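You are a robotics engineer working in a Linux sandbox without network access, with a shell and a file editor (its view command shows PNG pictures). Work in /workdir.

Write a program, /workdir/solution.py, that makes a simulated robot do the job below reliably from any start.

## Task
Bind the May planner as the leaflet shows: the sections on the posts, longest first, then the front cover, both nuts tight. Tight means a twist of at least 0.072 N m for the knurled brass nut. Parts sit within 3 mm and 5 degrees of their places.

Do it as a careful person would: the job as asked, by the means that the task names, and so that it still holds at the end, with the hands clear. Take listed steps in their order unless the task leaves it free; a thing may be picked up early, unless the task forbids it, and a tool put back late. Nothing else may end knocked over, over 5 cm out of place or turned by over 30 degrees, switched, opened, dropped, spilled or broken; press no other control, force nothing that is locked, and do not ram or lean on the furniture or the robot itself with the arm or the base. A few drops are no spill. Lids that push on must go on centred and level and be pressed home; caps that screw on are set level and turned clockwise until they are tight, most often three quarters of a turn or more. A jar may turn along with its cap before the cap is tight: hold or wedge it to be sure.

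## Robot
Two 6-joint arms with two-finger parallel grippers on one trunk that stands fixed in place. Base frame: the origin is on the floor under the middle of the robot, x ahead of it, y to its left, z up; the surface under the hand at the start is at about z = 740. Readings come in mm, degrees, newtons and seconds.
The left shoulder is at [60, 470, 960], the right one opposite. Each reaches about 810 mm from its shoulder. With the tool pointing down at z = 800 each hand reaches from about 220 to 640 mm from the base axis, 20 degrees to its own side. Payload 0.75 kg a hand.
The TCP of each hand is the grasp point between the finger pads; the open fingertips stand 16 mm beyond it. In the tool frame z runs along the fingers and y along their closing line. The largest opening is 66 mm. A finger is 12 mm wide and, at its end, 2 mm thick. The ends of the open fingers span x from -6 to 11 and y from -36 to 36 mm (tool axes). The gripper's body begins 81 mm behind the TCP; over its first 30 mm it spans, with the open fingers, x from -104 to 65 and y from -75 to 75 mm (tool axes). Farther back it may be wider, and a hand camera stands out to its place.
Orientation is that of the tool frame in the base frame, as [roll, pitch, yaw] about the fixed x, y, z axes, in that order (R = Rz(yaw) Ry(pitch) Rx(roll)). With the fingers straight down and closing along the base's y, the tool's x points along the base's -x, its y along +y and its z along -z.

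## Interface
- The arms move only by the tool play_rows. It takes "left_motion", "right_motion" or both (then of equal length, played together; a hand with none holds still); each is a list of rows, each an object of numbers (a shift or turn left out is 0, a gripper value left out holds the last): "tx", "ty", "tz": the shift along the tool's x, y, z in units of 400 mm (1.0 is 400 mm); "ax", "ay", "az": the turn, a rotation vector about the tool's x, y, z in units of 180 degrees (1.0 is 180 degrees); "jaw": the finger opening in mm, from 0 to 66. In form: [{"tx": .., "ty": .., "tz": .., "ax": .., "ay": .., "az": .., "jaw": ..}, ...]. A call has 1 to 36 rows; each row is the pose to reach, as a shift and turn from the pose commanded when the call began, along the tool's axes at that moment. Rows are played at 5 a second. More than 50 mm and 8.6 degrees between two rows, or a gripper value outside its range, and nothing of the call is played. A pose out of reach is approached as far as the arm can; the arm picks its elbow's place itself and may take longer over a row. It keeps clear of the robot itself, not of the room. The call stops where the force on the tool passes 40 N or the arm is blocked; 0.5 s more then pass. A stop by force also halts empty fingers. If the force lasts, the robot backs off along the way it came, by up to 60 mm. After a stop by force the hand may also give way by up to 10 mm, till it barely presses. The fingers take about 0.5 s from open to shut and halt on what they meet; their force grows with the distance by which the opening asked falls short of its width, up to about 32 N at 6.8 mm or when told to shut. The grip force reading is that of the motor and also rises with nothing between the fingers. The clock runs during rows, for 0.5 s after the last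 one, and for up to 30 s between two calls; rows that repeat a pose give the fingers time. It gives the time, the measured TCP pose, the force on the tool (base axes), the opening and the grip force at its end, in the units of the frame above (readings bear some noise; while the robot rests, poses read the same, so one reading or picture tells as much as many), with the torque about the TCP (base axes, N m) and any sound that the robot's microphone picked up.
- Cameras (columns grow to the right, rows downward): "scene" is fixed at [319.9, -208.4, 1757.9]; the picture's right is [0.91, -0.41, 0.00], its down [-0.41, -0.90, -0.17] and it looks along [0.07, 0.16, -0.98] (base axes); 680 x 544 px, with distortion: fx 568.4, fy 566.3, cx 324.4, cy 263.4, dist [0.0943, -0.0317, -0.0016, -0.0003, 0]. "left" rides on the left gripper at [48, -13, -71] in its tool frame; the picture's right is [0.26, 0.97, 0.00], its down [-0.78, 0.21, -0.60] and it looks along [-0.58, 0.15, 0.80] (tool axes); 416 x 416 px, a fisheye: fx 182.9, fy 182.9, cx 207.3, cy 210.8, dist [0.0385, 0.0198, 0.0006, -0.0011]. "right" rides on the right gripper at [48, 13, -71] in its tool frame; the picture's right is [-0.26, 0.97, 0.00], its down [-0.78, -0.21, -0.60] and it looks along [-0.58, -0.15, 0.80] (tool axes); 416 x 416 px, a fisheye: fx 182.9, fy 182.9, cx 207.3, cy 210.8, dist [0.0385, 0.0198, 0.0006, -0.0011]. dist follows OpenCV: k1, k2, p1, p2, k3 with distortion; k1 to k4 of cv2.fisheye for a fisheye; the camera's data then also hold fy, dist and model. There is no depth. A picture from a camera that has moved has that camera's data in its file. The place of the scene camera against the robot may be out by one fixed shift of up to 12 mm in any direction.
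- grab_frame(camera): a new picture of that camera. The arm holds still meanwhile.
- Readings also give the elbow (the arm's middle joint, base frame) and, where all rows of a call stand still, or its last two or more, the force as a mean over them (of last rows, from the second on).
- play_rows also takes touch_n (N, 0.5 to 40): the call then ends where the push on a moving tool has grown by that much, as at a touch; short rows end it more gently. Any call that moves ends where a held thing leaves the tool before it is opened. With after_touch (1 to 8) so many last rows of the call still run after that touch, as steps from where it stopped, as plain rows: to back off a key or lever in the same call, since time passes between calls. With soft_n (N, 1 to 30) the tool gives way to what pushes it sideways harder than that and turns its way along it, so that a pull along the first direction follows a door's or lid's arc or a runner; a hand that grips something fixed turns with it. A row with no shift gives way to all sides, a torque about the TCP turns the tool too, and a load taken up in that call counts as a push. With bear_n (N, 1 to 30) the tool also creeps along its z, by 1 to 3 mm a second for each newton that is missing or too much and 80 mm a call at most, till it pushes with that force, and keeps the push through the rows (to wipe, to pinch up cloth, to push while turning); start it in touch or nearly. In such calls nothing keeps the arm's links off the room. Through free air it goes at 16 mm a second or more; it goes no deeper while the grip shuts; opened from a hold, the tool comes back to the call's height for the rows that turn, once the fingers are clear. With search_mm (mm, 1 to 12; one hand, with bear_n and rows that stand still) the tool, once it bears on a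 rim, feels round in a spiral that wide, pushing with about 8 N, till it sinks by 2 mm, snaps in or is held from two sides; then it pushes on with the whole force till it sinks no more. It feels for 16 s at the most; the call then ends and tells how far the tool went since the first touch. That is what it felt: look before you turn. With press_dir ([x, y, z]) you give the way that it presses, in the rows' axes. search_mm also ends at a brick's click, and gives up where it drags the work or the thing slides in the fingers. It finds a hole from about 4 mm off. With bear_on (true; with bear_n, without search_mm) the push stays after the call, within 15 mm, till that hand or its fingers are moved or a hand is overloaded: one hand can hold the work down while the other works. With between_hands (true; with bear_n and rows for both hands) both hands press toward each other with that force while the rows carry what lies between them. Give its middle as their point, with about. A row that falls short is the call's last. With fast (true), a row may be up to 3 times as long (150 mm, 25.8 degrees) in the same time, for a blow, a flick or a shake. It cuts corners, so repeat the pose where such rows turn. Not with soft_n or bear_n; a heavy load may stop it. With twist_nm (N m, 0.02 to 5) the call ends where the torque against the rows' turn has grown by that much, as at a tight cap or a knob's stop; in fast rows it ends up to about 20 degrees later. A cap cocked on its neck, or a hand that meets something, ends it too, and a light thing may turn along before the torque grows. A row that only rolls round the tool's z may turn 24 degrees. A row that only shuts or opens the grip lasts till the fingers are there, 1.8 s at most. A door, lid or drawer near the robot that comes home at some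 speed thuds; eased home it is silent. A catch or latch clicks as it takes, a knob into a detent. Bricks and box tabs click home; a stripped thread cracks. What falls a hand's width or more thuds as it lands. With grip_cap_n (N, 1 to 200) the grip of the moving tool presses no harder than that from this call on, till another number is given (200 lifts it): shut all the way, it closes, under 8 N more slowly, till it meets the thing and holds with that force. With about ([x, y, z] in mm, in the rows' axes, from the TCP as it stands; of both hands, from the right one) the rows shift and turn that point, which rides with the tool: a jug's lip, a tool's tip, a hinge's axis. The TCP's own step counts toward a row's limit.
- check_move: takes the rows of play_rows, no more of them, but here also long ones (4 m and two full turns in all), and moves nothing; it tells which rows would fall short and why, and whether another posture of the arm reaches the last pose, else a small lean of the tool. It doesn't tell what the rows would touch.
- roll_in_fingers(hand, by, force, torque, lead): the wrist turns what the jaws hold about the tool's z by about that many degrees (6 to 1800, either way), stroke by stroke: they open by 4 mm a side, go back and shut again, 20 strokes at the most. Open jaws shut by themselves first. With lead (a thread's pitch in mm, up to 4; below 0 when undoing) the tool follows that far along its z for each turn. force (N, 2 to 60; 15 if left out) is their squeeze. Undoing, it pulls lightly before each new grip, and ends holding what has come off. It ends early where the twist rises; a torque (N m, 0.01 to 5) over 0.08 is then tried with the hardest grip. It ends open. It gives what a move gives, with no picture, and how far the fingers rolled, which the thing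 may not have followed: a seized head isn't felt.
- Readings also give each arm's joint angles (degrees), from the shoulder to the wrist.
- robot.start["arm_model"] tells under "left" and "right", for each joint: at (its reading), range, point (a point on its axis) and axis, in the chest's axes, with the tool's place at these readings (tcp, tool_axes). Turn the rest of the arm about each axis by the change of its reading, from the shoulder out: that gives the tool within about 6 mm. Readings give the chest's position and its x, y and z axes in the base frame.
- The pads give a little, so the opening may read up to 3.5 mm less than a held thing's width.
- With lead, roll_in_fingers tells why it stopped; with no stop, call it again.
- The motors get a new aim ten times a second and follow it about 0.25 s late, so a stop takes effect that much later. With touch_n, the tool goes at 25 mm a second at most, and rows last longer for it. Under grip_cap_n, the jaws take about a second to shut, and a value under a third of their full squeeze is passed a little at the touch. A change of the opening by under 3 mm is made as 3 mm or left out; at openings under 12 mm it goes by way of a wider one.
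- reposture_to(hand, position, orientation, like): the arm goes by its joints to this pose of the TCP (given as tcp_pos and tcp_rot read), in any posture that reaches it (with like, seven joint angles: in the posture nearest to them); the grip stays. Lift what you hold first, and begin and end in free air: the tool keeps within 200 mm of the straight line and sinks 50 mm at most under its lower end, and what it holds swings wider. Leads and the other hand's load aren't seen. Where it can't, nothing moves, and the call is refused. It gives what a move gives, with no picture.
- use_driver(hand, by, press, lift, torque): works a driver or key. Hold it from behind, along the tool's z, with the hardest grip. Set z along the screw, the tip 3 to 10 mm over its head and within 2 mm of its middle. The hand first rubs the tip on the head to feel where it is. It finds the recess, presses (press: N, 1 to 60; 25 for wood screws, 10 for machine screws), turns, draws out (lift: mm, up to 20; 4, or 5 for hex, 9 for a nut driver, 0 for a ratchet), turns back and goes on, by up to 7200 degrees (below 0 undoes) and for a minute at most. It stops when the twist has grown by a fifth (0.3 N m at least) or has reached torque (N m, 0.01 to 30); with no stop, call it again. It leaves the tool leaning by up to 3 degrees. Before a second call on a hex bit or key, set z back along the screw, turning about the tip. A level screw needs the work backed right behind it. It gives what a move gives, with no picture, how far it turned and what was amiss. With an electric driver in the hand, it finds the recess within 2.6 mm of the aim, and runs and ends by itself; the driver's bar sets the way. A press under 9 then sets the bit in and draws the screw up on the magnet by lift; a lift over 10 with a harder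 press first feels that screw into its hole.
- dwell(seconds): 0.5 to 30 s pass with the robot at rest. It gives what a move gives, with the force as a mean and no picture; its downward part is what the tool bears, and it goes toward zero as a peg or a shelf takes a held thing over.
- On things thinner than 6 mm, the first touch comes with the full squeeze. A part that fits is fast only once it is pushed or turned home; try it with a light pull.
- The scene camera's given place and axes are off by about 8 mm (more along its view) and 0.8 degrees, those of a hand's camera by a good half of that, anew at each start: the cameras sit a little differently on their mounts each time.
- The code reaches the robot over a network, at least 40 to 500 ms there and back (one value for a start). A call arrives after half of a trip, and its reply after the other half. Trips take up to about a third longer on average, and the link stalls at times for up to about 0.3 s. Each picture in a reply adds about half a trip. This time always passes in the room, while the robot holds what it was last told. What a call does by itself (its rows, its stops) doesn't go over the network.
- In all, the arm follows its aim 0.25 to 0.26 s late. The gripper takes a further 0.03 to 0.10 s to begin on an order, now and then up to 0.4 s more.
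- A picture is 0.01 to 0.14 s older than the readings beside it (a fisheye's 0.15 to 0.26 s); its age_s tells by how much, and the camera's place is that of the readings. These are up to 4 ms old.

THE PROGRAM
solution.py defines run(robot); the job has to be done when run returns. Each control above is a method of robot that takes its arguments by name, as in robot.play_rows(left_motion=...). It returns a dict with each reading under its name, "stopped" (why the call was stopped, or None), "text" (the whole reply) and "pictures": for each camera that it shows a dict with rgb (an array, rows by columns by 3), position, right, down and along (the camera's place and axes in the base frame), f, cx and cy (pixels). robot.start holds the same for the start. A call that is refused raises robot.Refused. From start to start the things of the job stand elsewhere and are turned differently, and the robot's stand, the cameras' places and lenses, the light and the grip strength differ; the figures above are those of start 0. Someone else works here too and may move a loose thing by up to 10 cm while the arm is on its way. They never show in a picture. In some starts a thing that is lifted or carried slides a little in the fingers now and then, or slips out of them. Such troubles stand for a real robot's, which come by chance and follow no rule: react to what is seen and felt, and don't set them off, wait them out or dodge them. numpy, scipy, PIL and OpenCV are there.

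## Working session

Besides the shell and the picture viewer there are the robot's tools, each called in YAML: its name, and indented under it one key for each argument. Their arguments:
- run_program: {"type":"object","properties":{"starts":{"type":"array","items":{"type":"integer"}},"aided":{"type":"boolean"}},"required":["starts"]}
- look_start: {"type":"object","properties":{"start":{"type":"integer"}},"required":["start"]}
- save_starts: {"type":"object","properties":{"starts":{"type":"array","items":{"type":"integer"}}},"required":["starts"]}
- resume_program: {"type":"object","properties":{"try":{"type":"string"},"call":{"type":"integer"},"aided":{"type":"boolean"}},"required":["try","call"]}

Start 0 reads:
clock: 0.0
left_tcp_pos: [328.7, 129.5, 1003.1]
left_tcp_rot: [179.1, -0.9, 179.9]
left_force: [1.1, 0.7, -0.1]
left_wrist_torque: [-0.02, -0.01, 0.01]
left_gripper_width: 65.9
left_gripper_force: 0.1
left_joint angles: [51.7, 16.0, 0.0, 79.6, 0.1, 85.7, 51.5]
left_elbow: [147.2, 359.9, 1232.0]
right_tcp_pos: [317.2, -155.0, 1060.7]
right_tcp_rot: [-179.1, -0.7, -179.6]
right_force: [0.2, 0.0, -0.3]
right_wrist_torque: [0.0, 0.03, 0.0]
right_gripper_width: 65.9
right_gripper_force: 0.0
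right_joint angles: [50.8, 10.1, 0.0, 76.9, 0.0, 94.2, 50.4]
right_elbow: [131.1, -384.0, 1245.0]
chest position: [-0.0, -0.0, 959.9]
chest axes: [[1.0, 0.0004, 0.0], [-0.0004, 1.0, 0.0], [0.0, 0.0, 1.0]]
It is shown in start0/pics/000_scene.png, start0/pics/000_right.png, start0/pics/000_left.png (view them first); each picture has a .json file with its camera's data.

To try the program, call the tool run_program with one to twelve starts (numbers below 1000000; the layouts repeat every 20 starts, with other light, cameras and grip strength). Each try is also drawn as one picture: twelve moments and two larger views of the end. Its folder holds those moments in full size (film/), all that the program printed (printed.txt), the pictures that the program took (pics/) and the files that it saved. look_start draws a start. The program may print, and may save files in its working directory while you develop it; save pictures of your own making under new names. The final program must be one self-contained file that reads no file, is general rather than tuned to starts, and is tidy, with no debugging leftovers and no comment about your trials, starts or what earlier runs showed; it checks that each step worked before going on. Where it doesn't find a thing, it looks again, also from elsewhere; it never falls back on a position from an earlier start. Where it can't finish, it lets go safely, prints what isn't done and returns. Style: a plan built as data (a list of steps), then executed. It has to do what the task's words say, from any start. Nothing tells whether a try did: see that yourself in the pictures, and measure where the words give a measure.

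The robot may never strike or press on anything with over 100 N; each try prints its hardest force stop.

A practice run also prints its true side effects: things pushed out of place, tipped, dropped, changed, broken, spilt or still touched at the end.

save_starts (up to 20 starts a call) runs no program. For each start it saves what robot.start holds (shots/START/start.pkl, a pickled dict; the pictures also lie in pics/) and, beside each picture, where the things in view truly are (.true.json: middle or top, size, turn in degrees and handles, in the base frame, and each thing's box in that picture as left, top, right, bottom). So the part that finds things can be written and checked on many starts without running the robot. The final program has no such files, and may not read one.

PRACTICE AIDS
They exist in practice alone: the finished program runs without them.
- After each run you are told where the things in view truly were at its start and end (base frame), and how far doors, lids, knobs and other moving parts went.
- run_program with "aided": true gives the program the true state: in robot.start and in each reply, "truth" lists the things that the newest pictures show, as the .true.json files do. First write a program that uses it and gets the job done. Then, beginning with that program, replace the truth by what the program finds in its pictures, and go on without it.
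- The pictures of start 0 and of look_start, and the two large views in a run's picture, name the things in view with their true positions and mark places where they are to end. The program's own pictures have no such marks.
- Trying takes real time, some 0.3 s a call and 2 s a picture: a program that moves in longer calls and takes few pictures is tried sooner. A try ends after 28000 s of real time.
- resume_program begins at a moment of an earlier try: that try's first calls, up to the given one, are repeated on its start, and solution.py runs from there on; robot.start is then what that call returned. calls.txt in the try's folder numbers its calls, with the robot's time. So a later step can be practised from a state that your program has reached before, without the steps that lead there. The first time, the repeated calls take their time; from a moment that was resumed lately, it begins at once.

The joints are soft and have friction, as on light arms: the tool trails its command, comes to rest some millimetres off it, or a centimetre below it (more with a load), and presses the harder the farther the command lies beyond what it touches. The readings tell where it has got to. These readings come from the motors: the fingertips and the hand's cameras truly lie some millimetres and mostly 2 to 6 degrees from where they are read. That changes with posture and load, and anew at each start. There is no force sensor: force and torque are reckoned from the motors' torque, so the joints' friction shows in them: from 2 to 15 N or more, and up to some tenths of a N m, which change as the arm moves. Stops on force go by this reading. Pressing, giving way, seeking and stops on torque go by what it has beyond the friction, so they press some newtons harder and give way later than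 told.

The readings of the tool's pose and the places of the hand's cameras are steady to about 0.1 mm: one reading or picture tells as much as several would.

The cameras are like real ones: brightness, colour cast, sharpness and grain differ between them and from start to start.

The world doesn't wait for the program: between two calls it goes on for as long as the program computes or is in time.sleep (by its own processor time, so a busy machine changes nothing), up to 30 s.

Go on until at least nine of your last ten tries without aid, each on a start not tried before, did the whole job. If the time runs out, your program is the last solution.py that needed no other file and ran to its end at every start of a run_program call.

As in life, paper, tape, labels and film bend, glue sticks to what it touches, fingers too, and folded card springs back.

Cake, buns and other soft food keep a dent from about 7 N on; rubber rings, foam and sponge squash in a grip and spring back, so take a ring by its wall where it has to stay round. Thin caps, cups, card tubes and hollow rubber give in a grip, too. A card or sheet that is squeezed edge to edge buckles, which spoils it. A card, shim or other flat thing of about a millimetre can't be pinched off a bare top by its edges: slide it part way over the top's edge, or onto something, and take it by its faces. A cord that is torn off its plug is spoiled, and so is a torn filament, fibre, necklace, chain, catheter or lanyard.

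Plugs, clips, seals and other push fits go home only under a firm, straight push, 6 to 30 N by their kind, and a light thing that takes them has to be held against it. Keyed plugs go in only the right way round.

```bash
cd /workdir; ls -laR . | head -50; for f in start0/pics/*.json; do echo $f; cat $f; echo; done; nproc; free -g; python3 -V
```

```text
.:
total 16
drwxr-xr-x  4 agent agent 4096 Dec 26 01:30 .
drwxr-xr-x 22 root  root  4096 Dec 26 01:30 ..
drwxr-xr-x  2 agent agent 4096 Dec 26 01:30 pics
drwxr-xr-x  3 agent agent 4096 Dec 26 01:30 start0

./pics:
total 8
drwxr-xr-x 2 agent agent 4096 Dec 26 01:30 .
drwxr-xr-x 4 agent agent 4096 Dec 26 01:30 ..

./start0:
total 12
drwxr-xr-x 3 agent agent 4096 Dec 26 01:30 .
drwxr-xr-x 4 agent agent 4096 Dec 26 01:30 ..
drwxr-xr-x 2 agent agent 4096 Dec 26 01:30 pics

./start0/pics:
total 1048
drwxr-xr-x 2 agent agent   4096 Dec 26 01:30 .
drwxr-xr-x 3 agent agent   4096 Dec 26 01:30 ..
-rw-r--r-- 1 agent agent    272 Jan  1  1970 000_left.json
-rw-r--r-- 1 agent agent 279439 Jan  1  1970 000_left.png
-rw-r--r-- 1 agent agent    274 Jan  1  1970 000_right.json
-rw-r--r-- 1 agent agent 261028 Jan  1  1970 000_right.png
-rw-r--r-- 1 agent agent    277 Jan  1  1970 000_scene.json
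-rw-r--r-- 1 agent agent 505216 Jan  1  1970 000_scene.png
start0/pics/000_left.json
{"position": [282.0, 116.2, 1073.7], "right": [-0.2531, 0.9672, 0.0194], "down": [0.7848, 0.1936, 0.5886], "along": [0.5656, 0.1642, -0.8082], "f": 182.9, "cx": 207.3, "cy": 210.8, "fy": 182.9, "dist": [0.0385, 0.0198, 0.0006, -0.0011], "model": "fisheye", "age_s": 0.257}
start0/pics/000_right.json
{"position": [269.5, -141.3, 1132.2], "right": [0.2505, 0.968, -0.0185], "down": [0.7844, -0.1916, 0.5898], "along": [0.5675, -0.1622, -0.8073], "f": 182.9, "cx": 207.3, "cy": 210.8, "fy": 182.9, "dist": [0.0385, 0.0198, 0.0006, -0.0011], "model": "fisheye", "age_s": 0.236}
start0/pics/000_scene.json
{"position": [319.9, -208.4, 1757.9], "right": [0.9113, -0.4117, 0.0], "down": [-0.4054, -0.8975, -0.1738], "along": [0.0715, 0.1584, -0.9848], "f": 568.4, "cx": 324.4, "cy": 263.4, "fy": 566.3, "dist": [0.0943, -0.0317, -0.0016, -0.0003, 0], "model": "radial", "age_s": 0.033}
2
               total        used        free      shared  buff/cache   available
Mem:               3           0           3           0           0           3
Swap:              0           0           0
Python 3.13.15
```

View /workdir/start0/pics/000_scene.png

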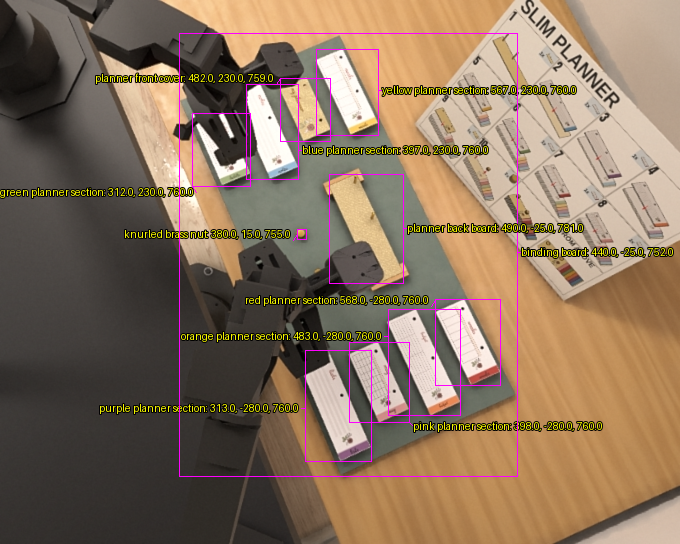

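View /workdir/start0/pics/000_right.png

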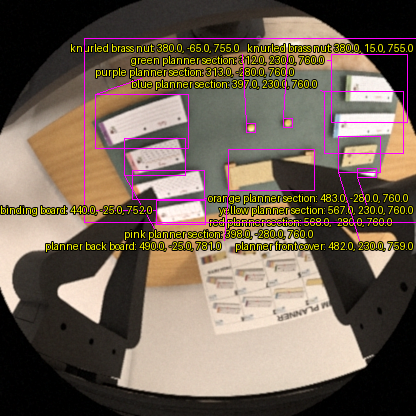

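View /workdir/start0/pics/000_left.png

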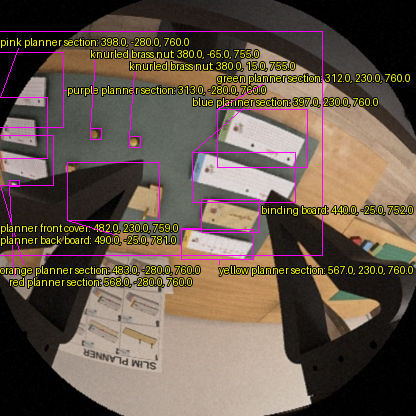

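save_starts:
  starts: [0,1,2,3,4,5,6,7,8,9]

```text
shots/0: start.pkl, pics/000_scene.true.json, pics/000_right.true.json, pics/000_left.true.json
shots/1: start.pkl, pics/000_scene.true.json, pics/000_right.true.json, pics/000_left.true.json
shots/2: start.pkl, pics/000_scene.true.json, pics/000_right.true.json, pics/000_left.true.json
shots/3: start.pkl, pics/000_scene.true.json, pics/000_right.true.json, pics/000_left.true.json
shots/4: start.pkl, pics/000_scene.true.json, pics/000_right.true.json, pics/000_left.true.json
shots/5: start.pkl, pics/000_scene.true.json, pics/000_right.true.json, pics/000_left.true.json
shots/6: start.pkl, pics/000_scene.true.json, pics/000_right.true.json, pics/000_left.true.json
shots/7: start.pkl, pics/000_scene.true.json, pics/000_right.true.json, pics/000_left.true.json
shots/8: start.pkl, pics/000_scene.true.json, pics/000_right.true.json, pics/000_left.true.json
shots/9: start.pkl, pics/000_scene.true.json, pics/000_right.true.json, pics/000_left.true.json
```

```bash
cd /workdir; ls shots/0 shots/0/pics; cat shots/0/pics/000_scene.true.json; echo; python3 -c "
import pickle
d=pickle.load(open('shots/0/start.pkl','rb'))
for k,v in d.items():
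    if k=='pictures':
        for c,p in v.items(): print(c,{a:(b if a!='rgb' else b.shape) for a,b in p.items()})
    else: print(k,':',v)
"
```

```text
shots/0:
pics
start.pkl

shots/0/pics:
000_left.json
000_left.png
000_left.true.json
000_right.json
000_right.png
000_right.true.json
000_scene.json
000_scene.png
000_scene.true.json
{"time_s": 0.0, "things": [{"name": "blue planner section", "centre": [397.0, 230.0, 760.0], "size": [196.0, 55.0, 4.0], "yaw": -90.0, "tilt": 0, "foot_top_z": [758.0, 762.0], "box": [246, 84, 298, 179]}, {"name": "purple planner section", "centre": [313.0, -280.0, 760.0], "size": [184.0, 55.0, 4.0], "yaw": -90.0, "tilt": 0, "foot_top_z": [758.0, 762.0], "box": [305, 350, 371, 461]}, {"name": "orange planner section", "centre": [483.0, -280.0, 760.0], "size": [172.0, 55.0, 4.0], "yaw": -90.0, "tilt": 0, "foot_top_z": [758.0, 762.0], "box": [388, 309, 460, 415]}, {"name": "yellow planner section", "centre": [567.0, 230.0, 760.0], "size": [160.0, 55.0, 4.0], "yaw": -90.0, "tilt": 0, "foot_top_z": [758.0, 762.0], "box": [316, 49, 378, 135]}, {"name": "green planner section", "centre": [312.0, 230.0, 760.0], "size": [148.0, 55.0, 4.0], "yaw": -90.0, "tilt": 0, "foot_top_z": [758.0, 762.0], "box": [192, 113, 250, 186]}, {"name": "red planner section", "centre": [568.0, -280.0, 760.0], "size": [136.0, 55.0, 4.0], "yaw": -90.0, "tilt": 0, "foot_top_z": [758.0, 762.0], "box": [435, 299, 500, 385]}, {"name": "pink planner section", "centre": [398.0, -280.0, 760.0], "size": [124.0, 55.0, 4.0], "yaw": -90.0, "tilt": 0, "foot_top_z": [758.0, 762.0], "box": [349, 342, 409, 422]}, {"name": "planner front cover", "centre": [482.0, 230.0, 759.0], "size": [112.0, 55.0, 3.0], "yaw": -90.0, "tilt": 0, "foot_top_z": [758.0, 761.0], "box": [280, 78, 330, 141]},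 {"name": "knurled brass nut", "centre": [380.0, 15.0, 755.0], "size": [16.0, 16.0, 12.0], "yaw": 90.0, "tilt": 0, "foot_top_z": [749.0, 761.0], "box": [297, 229, 306, 239]}, {"name": "knurled brass nut", "centre": [380.0, -65.0, 755.0], "size": [16.0, 16.0, 12.0], "yaw": 90.0, "tilt": 0, "foot_top_z": [749.0, 761.0]}, {"name": "binding board", "centre": [440.0, -25.0, 752.0], "size": [740.0, 330.0, 24.0], "yaw": -90.0, "tilt": 0, "foot_top_z": [740.0, 764.0], "box": [179, 33, 517, 476]}, {"name": "planner back board", "centre": [490.0, -25.0, 781.0], "size": [200.0, 55.0, 41.0], "yaw": -90.0, "tilt": 0, "foot_top_z": [761.0, 802.0], "box": [329, 174, 403, 283]}]}
stopped : None
text : clock: 0.0
left_tcp_pos: [328.7, 129.5, 1003.1]
left_tcp_rot: [179.1, -0.9, 179.9]
left_force: [1.1, 0.7, -0.1]
left_wrist_torque: [-0.02, -0.01, 0.01]
left_gripper_width: 65.9
left_gripper_force: 0.1
left_joint angles: [51.7, 16.0, 0.0, 79.6, 0.1, 85.7, 51.5]
left_elbow: [147.2, 359.9, 1232.0]
right_tcp_pos: [317.2, -155.0, 1060.7]
right_tcp_rot: [-179.1, -0.7, -179.6]
right_force: [0.2, 0.0, -0.3]
right_wrist_torque: [0.0, 0.03, 0.0]
right_gripper_width: 65.9
right_gripper_force: 0.0
right_joint angles: [50.8, 10.1, 0.0, 76.9, 0.0, 94.2, 50.4]
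right_elbow: [131.1, -384.0, 1245.0]
chest position: [-0.0, -0.0, 959.9]
chest axes: [[1.0, 0.0004, 0.0], [-0.0004, 1.0, 0.0], [0.0, 0.0, 1.0]]
clock : 0.0
left_tcp_pos : [328.7, 129.5, 1003.1]
left_tcp_rot : [179.1, -0.9, 179.9]
left_force : [1.1, 0.7, -0.1]
left_wrist_torque : [-0.02, -0.01, 0.01]
left_gripper_width : 65.9
left_gripper_force : 0.1
left_joint angles : [51.7, 16.0, 0.0, 79.6, 0.1, 85.7, 51.5]
left_elbow : [147.2, 359.9, 1232.0]
right_tcp_pos : [317.2, -155.0, 1060.7]
right_tcp_rot : [-179.1, -0.7, -179.6]
right_force : [0.2, 0.0, -0.3]
right_wrist_torque : [0.0, 0.03, 0.0]
right_gripper_width : 65.9
right_gripper_force : 0.0
right_joint angles : [50.8, 10.1, 0.0, 76.9, 0.0, 94.2, 50.4]
right_elbow : [131.1, -384.0, 1245.0]
chest position : [-0.0, -0.0, 959.9]
chest axes : [[1.0, 0.0004, 0.0], [-0.0004, 1.0, 0.0], [0.0, 0.0, 1.0]]
scene {'position': array([ 319.9, -208.4, 1757.9]), 'right': array([ 0.9113, -0.4117,  0.    ]), 'down': array([-0.4054, -0.8975, -0.1738]), 'along': array([ 0.0715,  0.1584, -0.9848]), 'f': 568.4, 'cx': 324.4, 'cy': 263.4, 'fy': 566.3, 'dist': array([ 0.0943, -0.0317, -0.0016, -0.0003,  0.    ]), 'model': 'radial', 'age_s': 0.033, 'rgb': (544, 680, 3)}
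right {'position': array([ 269.5, -141.3, 1132.2]), 'right': array([ 0.2505,  0.968 , -0.0185]), 'down': array([ 0.7844, -0.1916,  0.5898]), 'along': array([ 0.5675, -0.1622, -0.8073]), 'f': 182.9, 'cx': 207.3, 'cy': 210.8, 'fy': 182.9, 'dist': array([ 0.0385,  0.0198,  0.0006, -0.0011]), 'model': 'fisheye', 'age_s': 0.236, 'rgb': (416, 416, 3)}
left {'position': array([ 282. ,  116.2, 1073.7]), 'right': array([-0.2531,  0.9672,  0.0194]), 'down': array([0.7848, 0.1936, 0.5886]), 'along': array([ 0.5656,  0.1642, -0.8082]), 'f': 182.9, 'cx': 207.3, 'cy': 210.8, 'fy': 182.9, 'dist': array([ 0.0385,  0.0198,  0.0006, -0.0011]), 'model': 'fisheye', 'age_s': 0.257, 'rgb': (416, 416, 3)}
arm_model : {'left': {'at': [51.67, 15.99, 0.0, 79.58, 0.14, 85.71, 51.5], 'range': [[-175.0, 175.0], [-104.0, 70.0], [0.0, 0.0], [2.0, 178.0], [-175.0, 175.0], [-105.0, 126.0], [-175.0, 175.0]], 'point': [[60.0, 470.0, -48.0], [60.0, 470.0, 0.0], [60.0, 470.0, 0.0], [146.8, 360.3, 272.0], [270.2, 204.1, 252.6], [332.0, 126.0, 242.9], [330.3, 127.7, 138.1]], 'axis': [[0.0, 0.0, -1.0], [0.7844, 0.6202, 0.0], [0.0, 0.0, 0.0], [0.7844, 0.6202, 0.0], [-0.6173, 0.7807, 0.097], [0.7843, 0.6204, -0.0024], [0.0157, -0.016, 0.9997]], 'slides': [False, False, False, False, False, False, False], 'tcp': [328.9, 129.2, 43.2], 'tool_axes': [[-0.9999, 0.0018, 0.015], [0.0021, 0.9999, 0.016], [-0.0149, 0.016, -0.9998]]}, 'right': {'at': [50.76, 10.1, 0.0, 76.93, 0.02, 94.19, 50.35], 'range': [[-175.0, 175.0], [-104.0, 70.0], [0.0, 0.0], [2.0, 178.0], [-175.0, 175.0], [-105.0, 126.0], [-175.0, 175.0]], 'point': [[60.0, -470.0, -48.1], [60.0, -470.0, 0.0], [60.0, -470.0, 0.0], [130.4, -383.9, 284.9], [256.7, -229.2, 295.3], [319.9, -151.8, 300.5], [318.5, -153.5, 195.8]], 'axis': [[0.0, 0.0, 1.0], [-0.7745, 0.6326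, 0.0], [0.0, 0.0, 0.0], [-0.7745, 0.6326, 0.0], [0.6318, 0.7734, 0.0519], [-0.7745, 0.6326, 0.0003], [-0.0137, -0.0163, -0.9998]], 'slides': [False, False, False, False, False, False, False], 'tcp': [317.3, -155.1, 100.8], 'tool_axes': [[-0.9999, -0.0061, 0.013], [-0.0063, 0.9998, -0.0162], [-0.0129, -0.0163, -0.9998]]}}
```

save_starts:
  starts: [10,11,12,13,14,15,16,17,18,19]

```text
shots/10: start.pkl, pics/000_scene.true.json, pics/000_right.true.json, pics/000_left.true.json
shots/11: start.pkl, pics/000_scene.true.json, pics/000_right.true.json, pics/000_left.true.json
shots/12: start.pkl, pics/000_scene.true.json, pics/000_right.true.json, pics/000_left.true.json
shots/13: start.pkl, pics/000_scene.true.json, pics/000_right.true.json, pics/000_left.true.json
shots/14: start.pkl, pics/000_scene.true.json, pics/000_right.true.json, pics/000_left.true.json
shots/15: start.pkl, pics/000_scene.true.json, pics/000_right.true.json, pics/000_left.true.json
shots/16: start.pkl, pics/000_scene.true.json, pics/000_right.true.json, pics/000_left.true.json
shots/17: start.pkl, pics/000_scene.true.json, pics/000_right.true.json, pics/000_left.true.json
shots/18: start.pkl, pics/000_scene.true.json, pics/000_right.true.json, pics/000_left.true.json
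shots/19: start.pkl, pics/000_scene.true.json, pics/000_right.true.json, pics/000_left.true.json
```

```bash
cd /workdir; python3 -c "
import json,pickle
for s in range(20):
    d=pickle.load(open(f'shots/{s}/start.pkl','rb'))
    print('== start',s, d['left_tcp_pos'], d['right_tcp_pos'], d['chest position'], d['chest axes'][0], d['pictures']['scene']['position'], d['pictures']['scene']['f'], d['arm_model']['left']['point'][1])
    T={}
    for c in ['scene','left','right']:
        for t in json.load(open(f'shots/{s}/pics/000_{c}.true.json'))['things']:
            T[(t['name'],tuple(t['centre']))]=t
    print('   ', '; '.join(f\"{t['name'].replace('planner ','').replace(' section','').replace('knurled brass ','')} {[int(v) for v in t['centre']]} L{int(t['size'][0])} y{t['yaw']}\" for t in T.values()))
"
python3 -c "
from PIL import Image
ims=[Image.open(f'/workdir/shots/{s}/pics/000_scene.png') for s in range(20)]
for k in range(0,20,6):
    M=Image.new('RGB',(680*3,544*2))
    for i,im in enumerate(ims[k:k+6]): M.paste(im,((i%3)*680,(i//3)*544))
    M.save(f'/tmp/m{k}.png')
im=ims[0].crop((400,0,680,310)).resize((1120,1240),Image.LANCZOS); im.save('/tmp/leaf.png')
"
```

```text
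== start 0 [328.7, 129.5, 1003.1] [317.2, -155.0, 1060.7] [-0.0, -0.0, 959.9] [1.0, 0.0004, 0.0] [ 319.9 -208.4 1757.9] 568.4 [60.0, 470.0, 0.0]
    blue [397, 230, 760] L196 y-90.0; purple [313, -280, 760] L184 y-90.0; orange [483, -280, 760] L172 y-90.0; yellow [567, 230, 760] L160 y-90.0; green [312, 230, 760] L148 y-90.0; red [568, -280, 760] L136 y-90.0; pink [398, -280, 760] L124 y-90.0; front cover [482, 230, 759] L112 y-90.0; nut [380, 15, 755] L16 y90.0; nut [380, -65, 755] L16 y90.0; binding board [440, -25, 752] L740 y-90.0; back board [490, -25, 781] L200 y-90.0
== start 1 [275.6, 88.4, 1079.3] [271.3, -99.6, 1063.9] [0.1, -0.2, 960.0] [1.0, 0.0004, 0.0] [ 423.3  708.6 1474.2] 563.7 [60.0, 470.0, 0.0]
    blue [447, 230, 760] L196 y-90.0; purple [363, -280, 760] L184 y-90.0; orange [533, -280, 760] L172 y-90.0; yellow [617, 230, 760] L160 y-90.0; green [362, 230, 760] L148 y-90.0; red [618, -280, 760] L136 y-90.0; pink [448, -280, 760] L124 y-90.0; front cover [532, 230, 759] L112 y-90.0; nut [440, 91, 755] L16 y33.0; nut [430, -65, 755] L16 y90.0; binding board [490, -25, 752] L740 y-90.0; back board [540, -25, 781] L200 y-90.0
== start 2 [335.1, 112.2, 1048.2] [320.1, -150.4, 1044.0] [-0.1, 0.0, 959.9] [1.0, 0.0, 0.0] [ 253.9 1016.8 1510.6] 743.2 [60.0, 470.0, 0.0]
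    blue [498, 230, 760] L196 y-90.0; purple [413, -280, 760] L184 y-90.0; orange [583, -280, 760] L172 y-90.0; yellow [668, 230, 760] L160 y-90.0; green [413, 230, 760] L148 y-90.0; red [667, -280, 760] L136 y-90.0; pink [497, -280, 760] L124 y-90.0; front cover [582, 230, 759] L112 y-90.0; nut [480, 15, 755] L16 y90.0; nut [480, -65, 755] L16 y90.0; binding board [540, -25, 752] L740 y-90.0; back board [590, -25, 781] L200 y-90.0
== start 3 [372.3, 189.1, 1008.7] [361.8, -209.1, 1047.1] [-0.1, 0.0, 960.0] [1.0, 0.0004, 0.0] [ 453.6  614.1 1557.7] 564.5 [60.0, 470.0, 0.0]
    blue [447, 230, 760] L196 y-90.0; purple [363, -280, 760] L184 y-90.0; orange [533, -280, 760] L172 y-90.0; yellow [617, 230, 760] L160 y-90.0; green [362, 230, 760] L148 y-90.0; red [618, -280, 760] L136 y-90.0; pink [448, -280, 760] L124 y-90.0; front cover [532, 230, 759] L112 y-90.0; nut [431, 42, 755] L16 y-111.0; nut [444, -56, 755] L16 y-104.0; binding board [490, -25, 752] L740 y-90.0; back board [540, -25, 781] L200 y-90.0
== start 4 [317.8, 154.7, 1051.3] [321.2, -146.6, 1001.5] [-0.1, -0.0, 959.9] [1.0, 0.0, 0.0] [ 353.8  738.5 1370.9] 574.1 [60.0, 470.0, 0.0]
    blue [398, 230, 760] L196 y-90.0; purple [313, -280, 760] L184 y-90.0; orange [483, -280, 760] L172 y-90.0; yellow [568, 230, 760] L160 y-90.0; green [313, 230, 760] L148 y-90.0; red [568, -280, 760] L136 y-90.0; pink [398, -280, 760] L124 y-90.0; front cover [482, 230, 759] L112 y-90.0; nut [387, 75, 755] L16 y42.0; nut [398, -73, 755] L16 y161.0; binding board [440, -25, 752] L740 y-90.0; back board [490, -25, 781] L200 y-90.0
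== start 5 [268.4, 109.2, 1077.6] [269.7, -105.2, 1056.2] [0.0, -0.0, 960.0] [1.0, 0.0, 0.0] [ 401.9  694.7 1427.2] 601.3 [60.0, 470.0, 0.0]
    blue [498, 230, 760] L196 y-90.0; purple [413, -280, 760] L184 y-90.0; orange [583, -280, 760] L172 y-90.0; yellow [668, 230, 760] L160 y-90.0; green [413, 230, 760] L148 y-90.0; red [668, -280, 760] L136 y-90.0; pink [498, -280, 760] L124 y-90.0; front cover [582, 230, 759] L112 y-90.0; nut [480, 15, 755] L16 y90.0; nut [494, -59, 755] L16 y49.0; binding board [540, -25, 752] L740 y-90.0; back board [590, -25, 781] L200 y-90.0
== start 6 [264.3, 119.2, 1076.0] [333.3, -114.5, 1006.7] [-0.1, 0.1, 960.1] [1.0, 0.0, 0.0] [ 291.3 -173.8 1768.8] 580.6 [60.0, 470.0, 0.0]
    blue [398, 230, 760] L196 y-90.0; purple [313, -280, 760] L184 y-90.0; orange [483, -280, 760] L172 y-90.0; yellow [568, 230, 760] L160 y-90.0; green [313, 230, 760] L148 y-90.0; red [568, -280, 760] L136 y-90.0; pink [397, -280, 760] L124 y-90.0; front cover [482, 230, 759] L112 y-90.0; nut [384, 100, 755] L16 y-88.0; nut [380, -65, 755] L16 y90.0; binding board [440, -25, 752] L740 y-90.0; back board [490, -25, 781] L200 y-90.0
== start 7 [269.0, 107.6, 1066.9] [355.7, -219.7, 1040.6] [-0.1, 0.1, 960.0] [1.0, 0.0004, 0.0] [ 123.6  560.  1918.1] 743.2 [60.0, 470.0, 0.0]
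    blue [447, 180, 760] L196 y-90.0; purple [363, -330, 760] L184 y-90.0; orange [533, -330, 760] L172 y-90.0; yellow [617, 180, 760] L160 y-90.0; green [362, 180, 760] L148 y-90.0; red [618, -330, 760] L136 y-90.0; pink [448, -330, 760] L124 y-90.0; front cover [532, 180, 759] L112 y-90.0; nut [447, 49, 755] L16 y-145.0; nut [430, -115, 755] L16 y90.0; binding board [490, -75, 752] L740 y-90.0; back board [540, -75, 781] L200 y-90.0
== start 8 [327.4, 135.2, 1051.3] [323.1, -142.3, 1009.1] [0.0, 0.1, 960.0] [1.0, 0.0, 0.0] [-735.7 1088.8 2312.4] 743.2 [60.0, 470.0, 0.0]
    blue [398, 230, 760] L196 y-90.0; purple [313, -280, 760] L184 y-90.0; orange [483, -280, 760] L172 y-90.0; yellow [568, 230, 760] L160 y-90.0; green [313, 230, 760] L148 y-90.0; red [567, -280, 760] L136 y-90.0; pink [397, -280, 760] L124 y-90.0; front cover [482, 230, 759] L112 y-90.0; nut [380, 15, 755] L16 y90.0; nut [380, -65, 755] L16 y90.0; binding board [440, -25, 752] L740 y-90.0; back board [490, -25, 781] L200 y-90.0
== start 9 [338.4, 99.6, 1011.4] [381.1, -169.0, 987.7] [-0.2, -0.1, 960.1] [1.0, 0.0, 0.0] [ 265.2  688.  1412.6] 612.6 [60.0, 470.0, 0.0]
    blue [398, 230, 760] L196 y-90.0; purple [313, -280, 760] L184 y-90.0; orange [483, -280, 760] L172 y-90.0; yellow [568, 230, 760] L160 y-90.0; green [313, 230, 760] L148 y-90.0; red [567, -280, 760] L136 y-90.0; pink [397, -280, 760] L124 y-90.0; front cover [482, 230, 759] L112 y-90.0; nut [379, 38, 755] L16 y-129.0; nut [380, -65, 755] L16 y90.0; binding board [440, -25, 752] L740 y-90.0; back board [490, -25, 781] L200 y-90.0
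== start 10 [270.6, 104.7, 1070.2] [268.8, -106.8, 1067.5] [0.0, 0.1, 960.0] [1.0, 0.0, 0.0] [-881.9 1119.4 2161. ] 743.2 [60.0, 470.0, 0.0]
    blue [398, 230, 760] L196 y-90.0; purple [313, -280, 760] L184 y-90.0; orange [483, -280, 760] L172 y-90.0; yellow [568, 230, 760] L160 y-90.0; green [313, 230, 760] L148 y-90.0; red [568, -280, 760] L136 y-90.0; pink [398, -280, 760] L124 y-90.0; front cover [482, 230, 759] L112 y-90.0; nut [379, 45, 755] L16 y102.0; nut [395, -46, 755] L16 y171.0; binding board [440, -25, 752] L740 y-90.0; back board [490, -25, 781] L200 y-90.0
== start 11 [388.4, 151.3, 965.8] [259.0, -129.6, 1086.6] [0.1, 0.1, 960.1] [1.0, 0.0, 0.0] [ 267.5 -262.2 1727.6] 548.3 [60.0, 470.0, 0.0]
    blue [398, 230, 760] L196 y-90.0; purple [313, -280, 760] L184 y-90.0; orange [483, -280, 760] L172 y-90.0; yellow [568, 230, 760] L160 y-90.0; green [313, 230, 760] L148 y-90.0; red [568, -280, 760] L136 y-90.0; pink [398, -280, 760] L124 y-90.0; front cover [482, 230, 759] L112 y-90.0; nut [380, 15, 755] L16 y90.0; nut [397, -71, 755] L16 y-48.0; back board [490, -25, 781] L200 y-90.0; binding board [440, -25, 752] L740 y-90.0
== start 12 [274.7, 92.5, 1083.1] [365.5, -200.6, 990.6] [0.1, -0.0, 960.0] [1.0, 0.0, 0.0] [ 211.3  141.6 1744.1] 525.0 [60.0, 470.0, 0.0]
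    blue [398, 230, 760] L196 y-90.0; purple [313, -280, 760] L184 y-90.0; orange [483, -280, 760] L172 y-90.0; yellow [568, 230, 760] L160 y-90.0; green [313, 230, 760] L148 y-90.0; red [568, -280, 760] L136 y-90.0; pink [397, -280, 760] L124 y-90.0; front cover [482, 230, 759] L112 y-90.0; nut [388, 91, 755] L16 y75.0; nut [380, -65, 755] L16 y90.0; binding board [440, -25, 752] L740 y-90.0; back board [490, -25, 781] L200 y-90.0
== start 13 [335.4, 109.4, 1009.1] [266.5, -112.2, 1066.8] [0.0, -0.0, 960.0] [1.0, 0.0, 0.0] [ 118.7   40.8 2112.8] 729.3 [60.0, 470.0, 0.0]
    blue [398, 230, 760] L196 y-90.0; purple [313, -280, 760] L184 y-90.0; orange [483, -280, 760] L172 y-90.0; yellow [568, 230, 760] L160 y-90.0; green [313, 230, 760] L148 y-90.0; red [567, -280, 760] L136 y-90.0; pink [397, -280, 760] L124 y-90.0; front cover [482, 230, 759] L112 y-90.0; nut [380, 15, 755] L16 y90.0; nut [380, -65, 755] L16 y90.0; binding board [440, -25, 752] L740 y-90.0; back board [490, -25, 781] L200 y-90.0
== start 14 [261.3, 125.5, 1088.3] [319.9, -149.7, 1043.9] [-0.1, -0.1, 959.9] [1.0, 0.0, 0.0] [ -11.4  298.8 1604.8] 574.9 [60.0, 470.0, 0.0]
    blue [398, 230, 760] L196 y-90.0; purple [313, -280, 760] L184 y-90.0; orange [483, -280, 760] L172 y-90.0; yellow [568, 230, 760] L160 y-90.0; green [313, 230, 760] L148 y-90.0; red [568, -280, 760] L136 y-90.0; pink [397, -280, 760] L124 y-90.0; front cover [482, 230, 759] L112 y-90.0; nut [380, 15, 755] L16 y90.0; nut [383, -53, 755] L16 y71.0; binding board [440, -25, 752] L740 y-90.0; back board [490, -25, 781] L200 y-90.0
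== start 15 [332.2, 119.5, 990.4] [316.3, -159.2, 1049.3] [-0.1, 0.1, 959.9] [1.0, 0.0, 0.0] [ 475.9  743.3 1388.8] 527.1 [60.0, 470.0, 0.0]
    blue [448, 230, 760] L196 y-90.0; purple [363, -280, 760] L184 y-90.0; orange [533, -280, 760] L172 y-90.0; yellow [618, 230, 760] L160 y-90.0; green [363, 230, 760] L148 y-90.0; red [618, -280, 760] L136 y-90.0; pink [448, -280, 760] L124 y-90.0; front cover [532, 230, 759] L112 y-90.0; nut [444, 44, 755] L16 y29.0; nut [430, -65, 755] L16 y90.0; binding board [490, -25, 752] L740 y-90.0; back board [540, -25, 781] L200 y-90.0
== start 16 [345.8, 68.1, 965.0] [430.1, -316.3, 1026.5] [-0.1, -0.1, 960.1] [1.0, 0.0, 0.0] [ 337.3  587.1 1489.9] 585.5 [60.0, 470.0, 0.0]
    blue [398, 180, 760] L196 y-90.0; purple [313, -330, 760] L184 y-90.0; orange [483, -330, 760] L172 y-90.0; yellow [568, 180, 760] L160 y-90.0; green [313, 180, 760] L148 y-90.0; red [568, -330, 760] L136 y-90.0; pink [398, -330, 760] L124 y-90.0; front cover [482, 180, 759] L112 y-90.0; nut [395, 32, 755] L16 y-134.0; nut [380, -115, 755] L16 y90.0; binding board [440, -75, 752] L740 y-90.0; back board [490, -75, 781] L200 y-90.0
== start 17 [278.1, 80.8, 1066.8] [410.0, -300.4, 991.7] [-0.1, 0.1, 960.1] [1.0, 0.0, 0.0] [-433.5  796.2 1978.6] 743.2 [60.0, 470.0, 0.0]
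    blue [398, 180, 760] L196 y-90.0; purple [313, -330, 760] L184 y-90.0; orange [483, -330, 760] L172 y-90.0; yellow [568, 180, 760] L160 y-90.0; green [313, 180, 760] L148 y-90.0; red [567, -330, 760] L136 y-90.0; pink [397, -330, 760] L124 y-90.0; front cover [482, 180, 759] L112 y-90.0; nut [380, -35, 755] L16 y90.0; nut [380, -115, 755] L16 y90.0; back board [490, -75, 781] L200 y-90.0; binding board [440, -75, 752] L740 y-90.0
== start 18 [328.5, 130.1, 1033.6] [433.9, -273.2, 1007.5] [0.1, -0.1, 959.9] [1.0, 0.0004, 0.0] [ -35.5  772.  2164.8] 743.2 [60.0, 470.0, 0.0]
    blue [497, 180, 760] L196 y-90.0; purple [413, -330, 760] L184 y-90.0; orange [583, -330, 760] L172 y-90.0; yellow [667, 180, 760] L160 y-90.0; green [412, 180, 760] L148 y-90.0; red [668, -330, 760] L136 y-90.0; pink [498, -330, 760] L124 y-90.0; front cover [582, 180, 759] L112 y-90.0; nut [492, 25, 755] L16 y-170.0; nut [480, -115, 755] L16 y90.0; binding board [540, -75, 752] L740 y-90.0; back board [590, -75, 781] L200 y-90.0
== start 19 [396.5, 130.6, 965.7] [359.1, -213.0, 998.0] [-0.3, -0.0, 960.1] [1.0, 0.0, 0.0] [  10.3 1087.8 2064. ] 743.2 [60.0, 470.0, 0.0]
    blue [398, 230, 760] L196 y-90.0; purple [313, -280, 760] L184 y-90.0; orange [483, -280, 760] L172 y-90.0; yellow [568, 230, 760] L160 y-90.0; green [313, 230, 760] L148 y-90.0; red [568, -280, 760] L136 y-90.0; pink [398, -280, 760] L124 y-90.0; front cover [482, 230, 759] L112 y-90.0; nut [400, 26, 755] L16 y-167.0; nut [380, -65, 755] L16 y90.0; back board [490, -25, 781] L200 y-90.0; binding board [440, -25, 752] L740 y-90.0
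```

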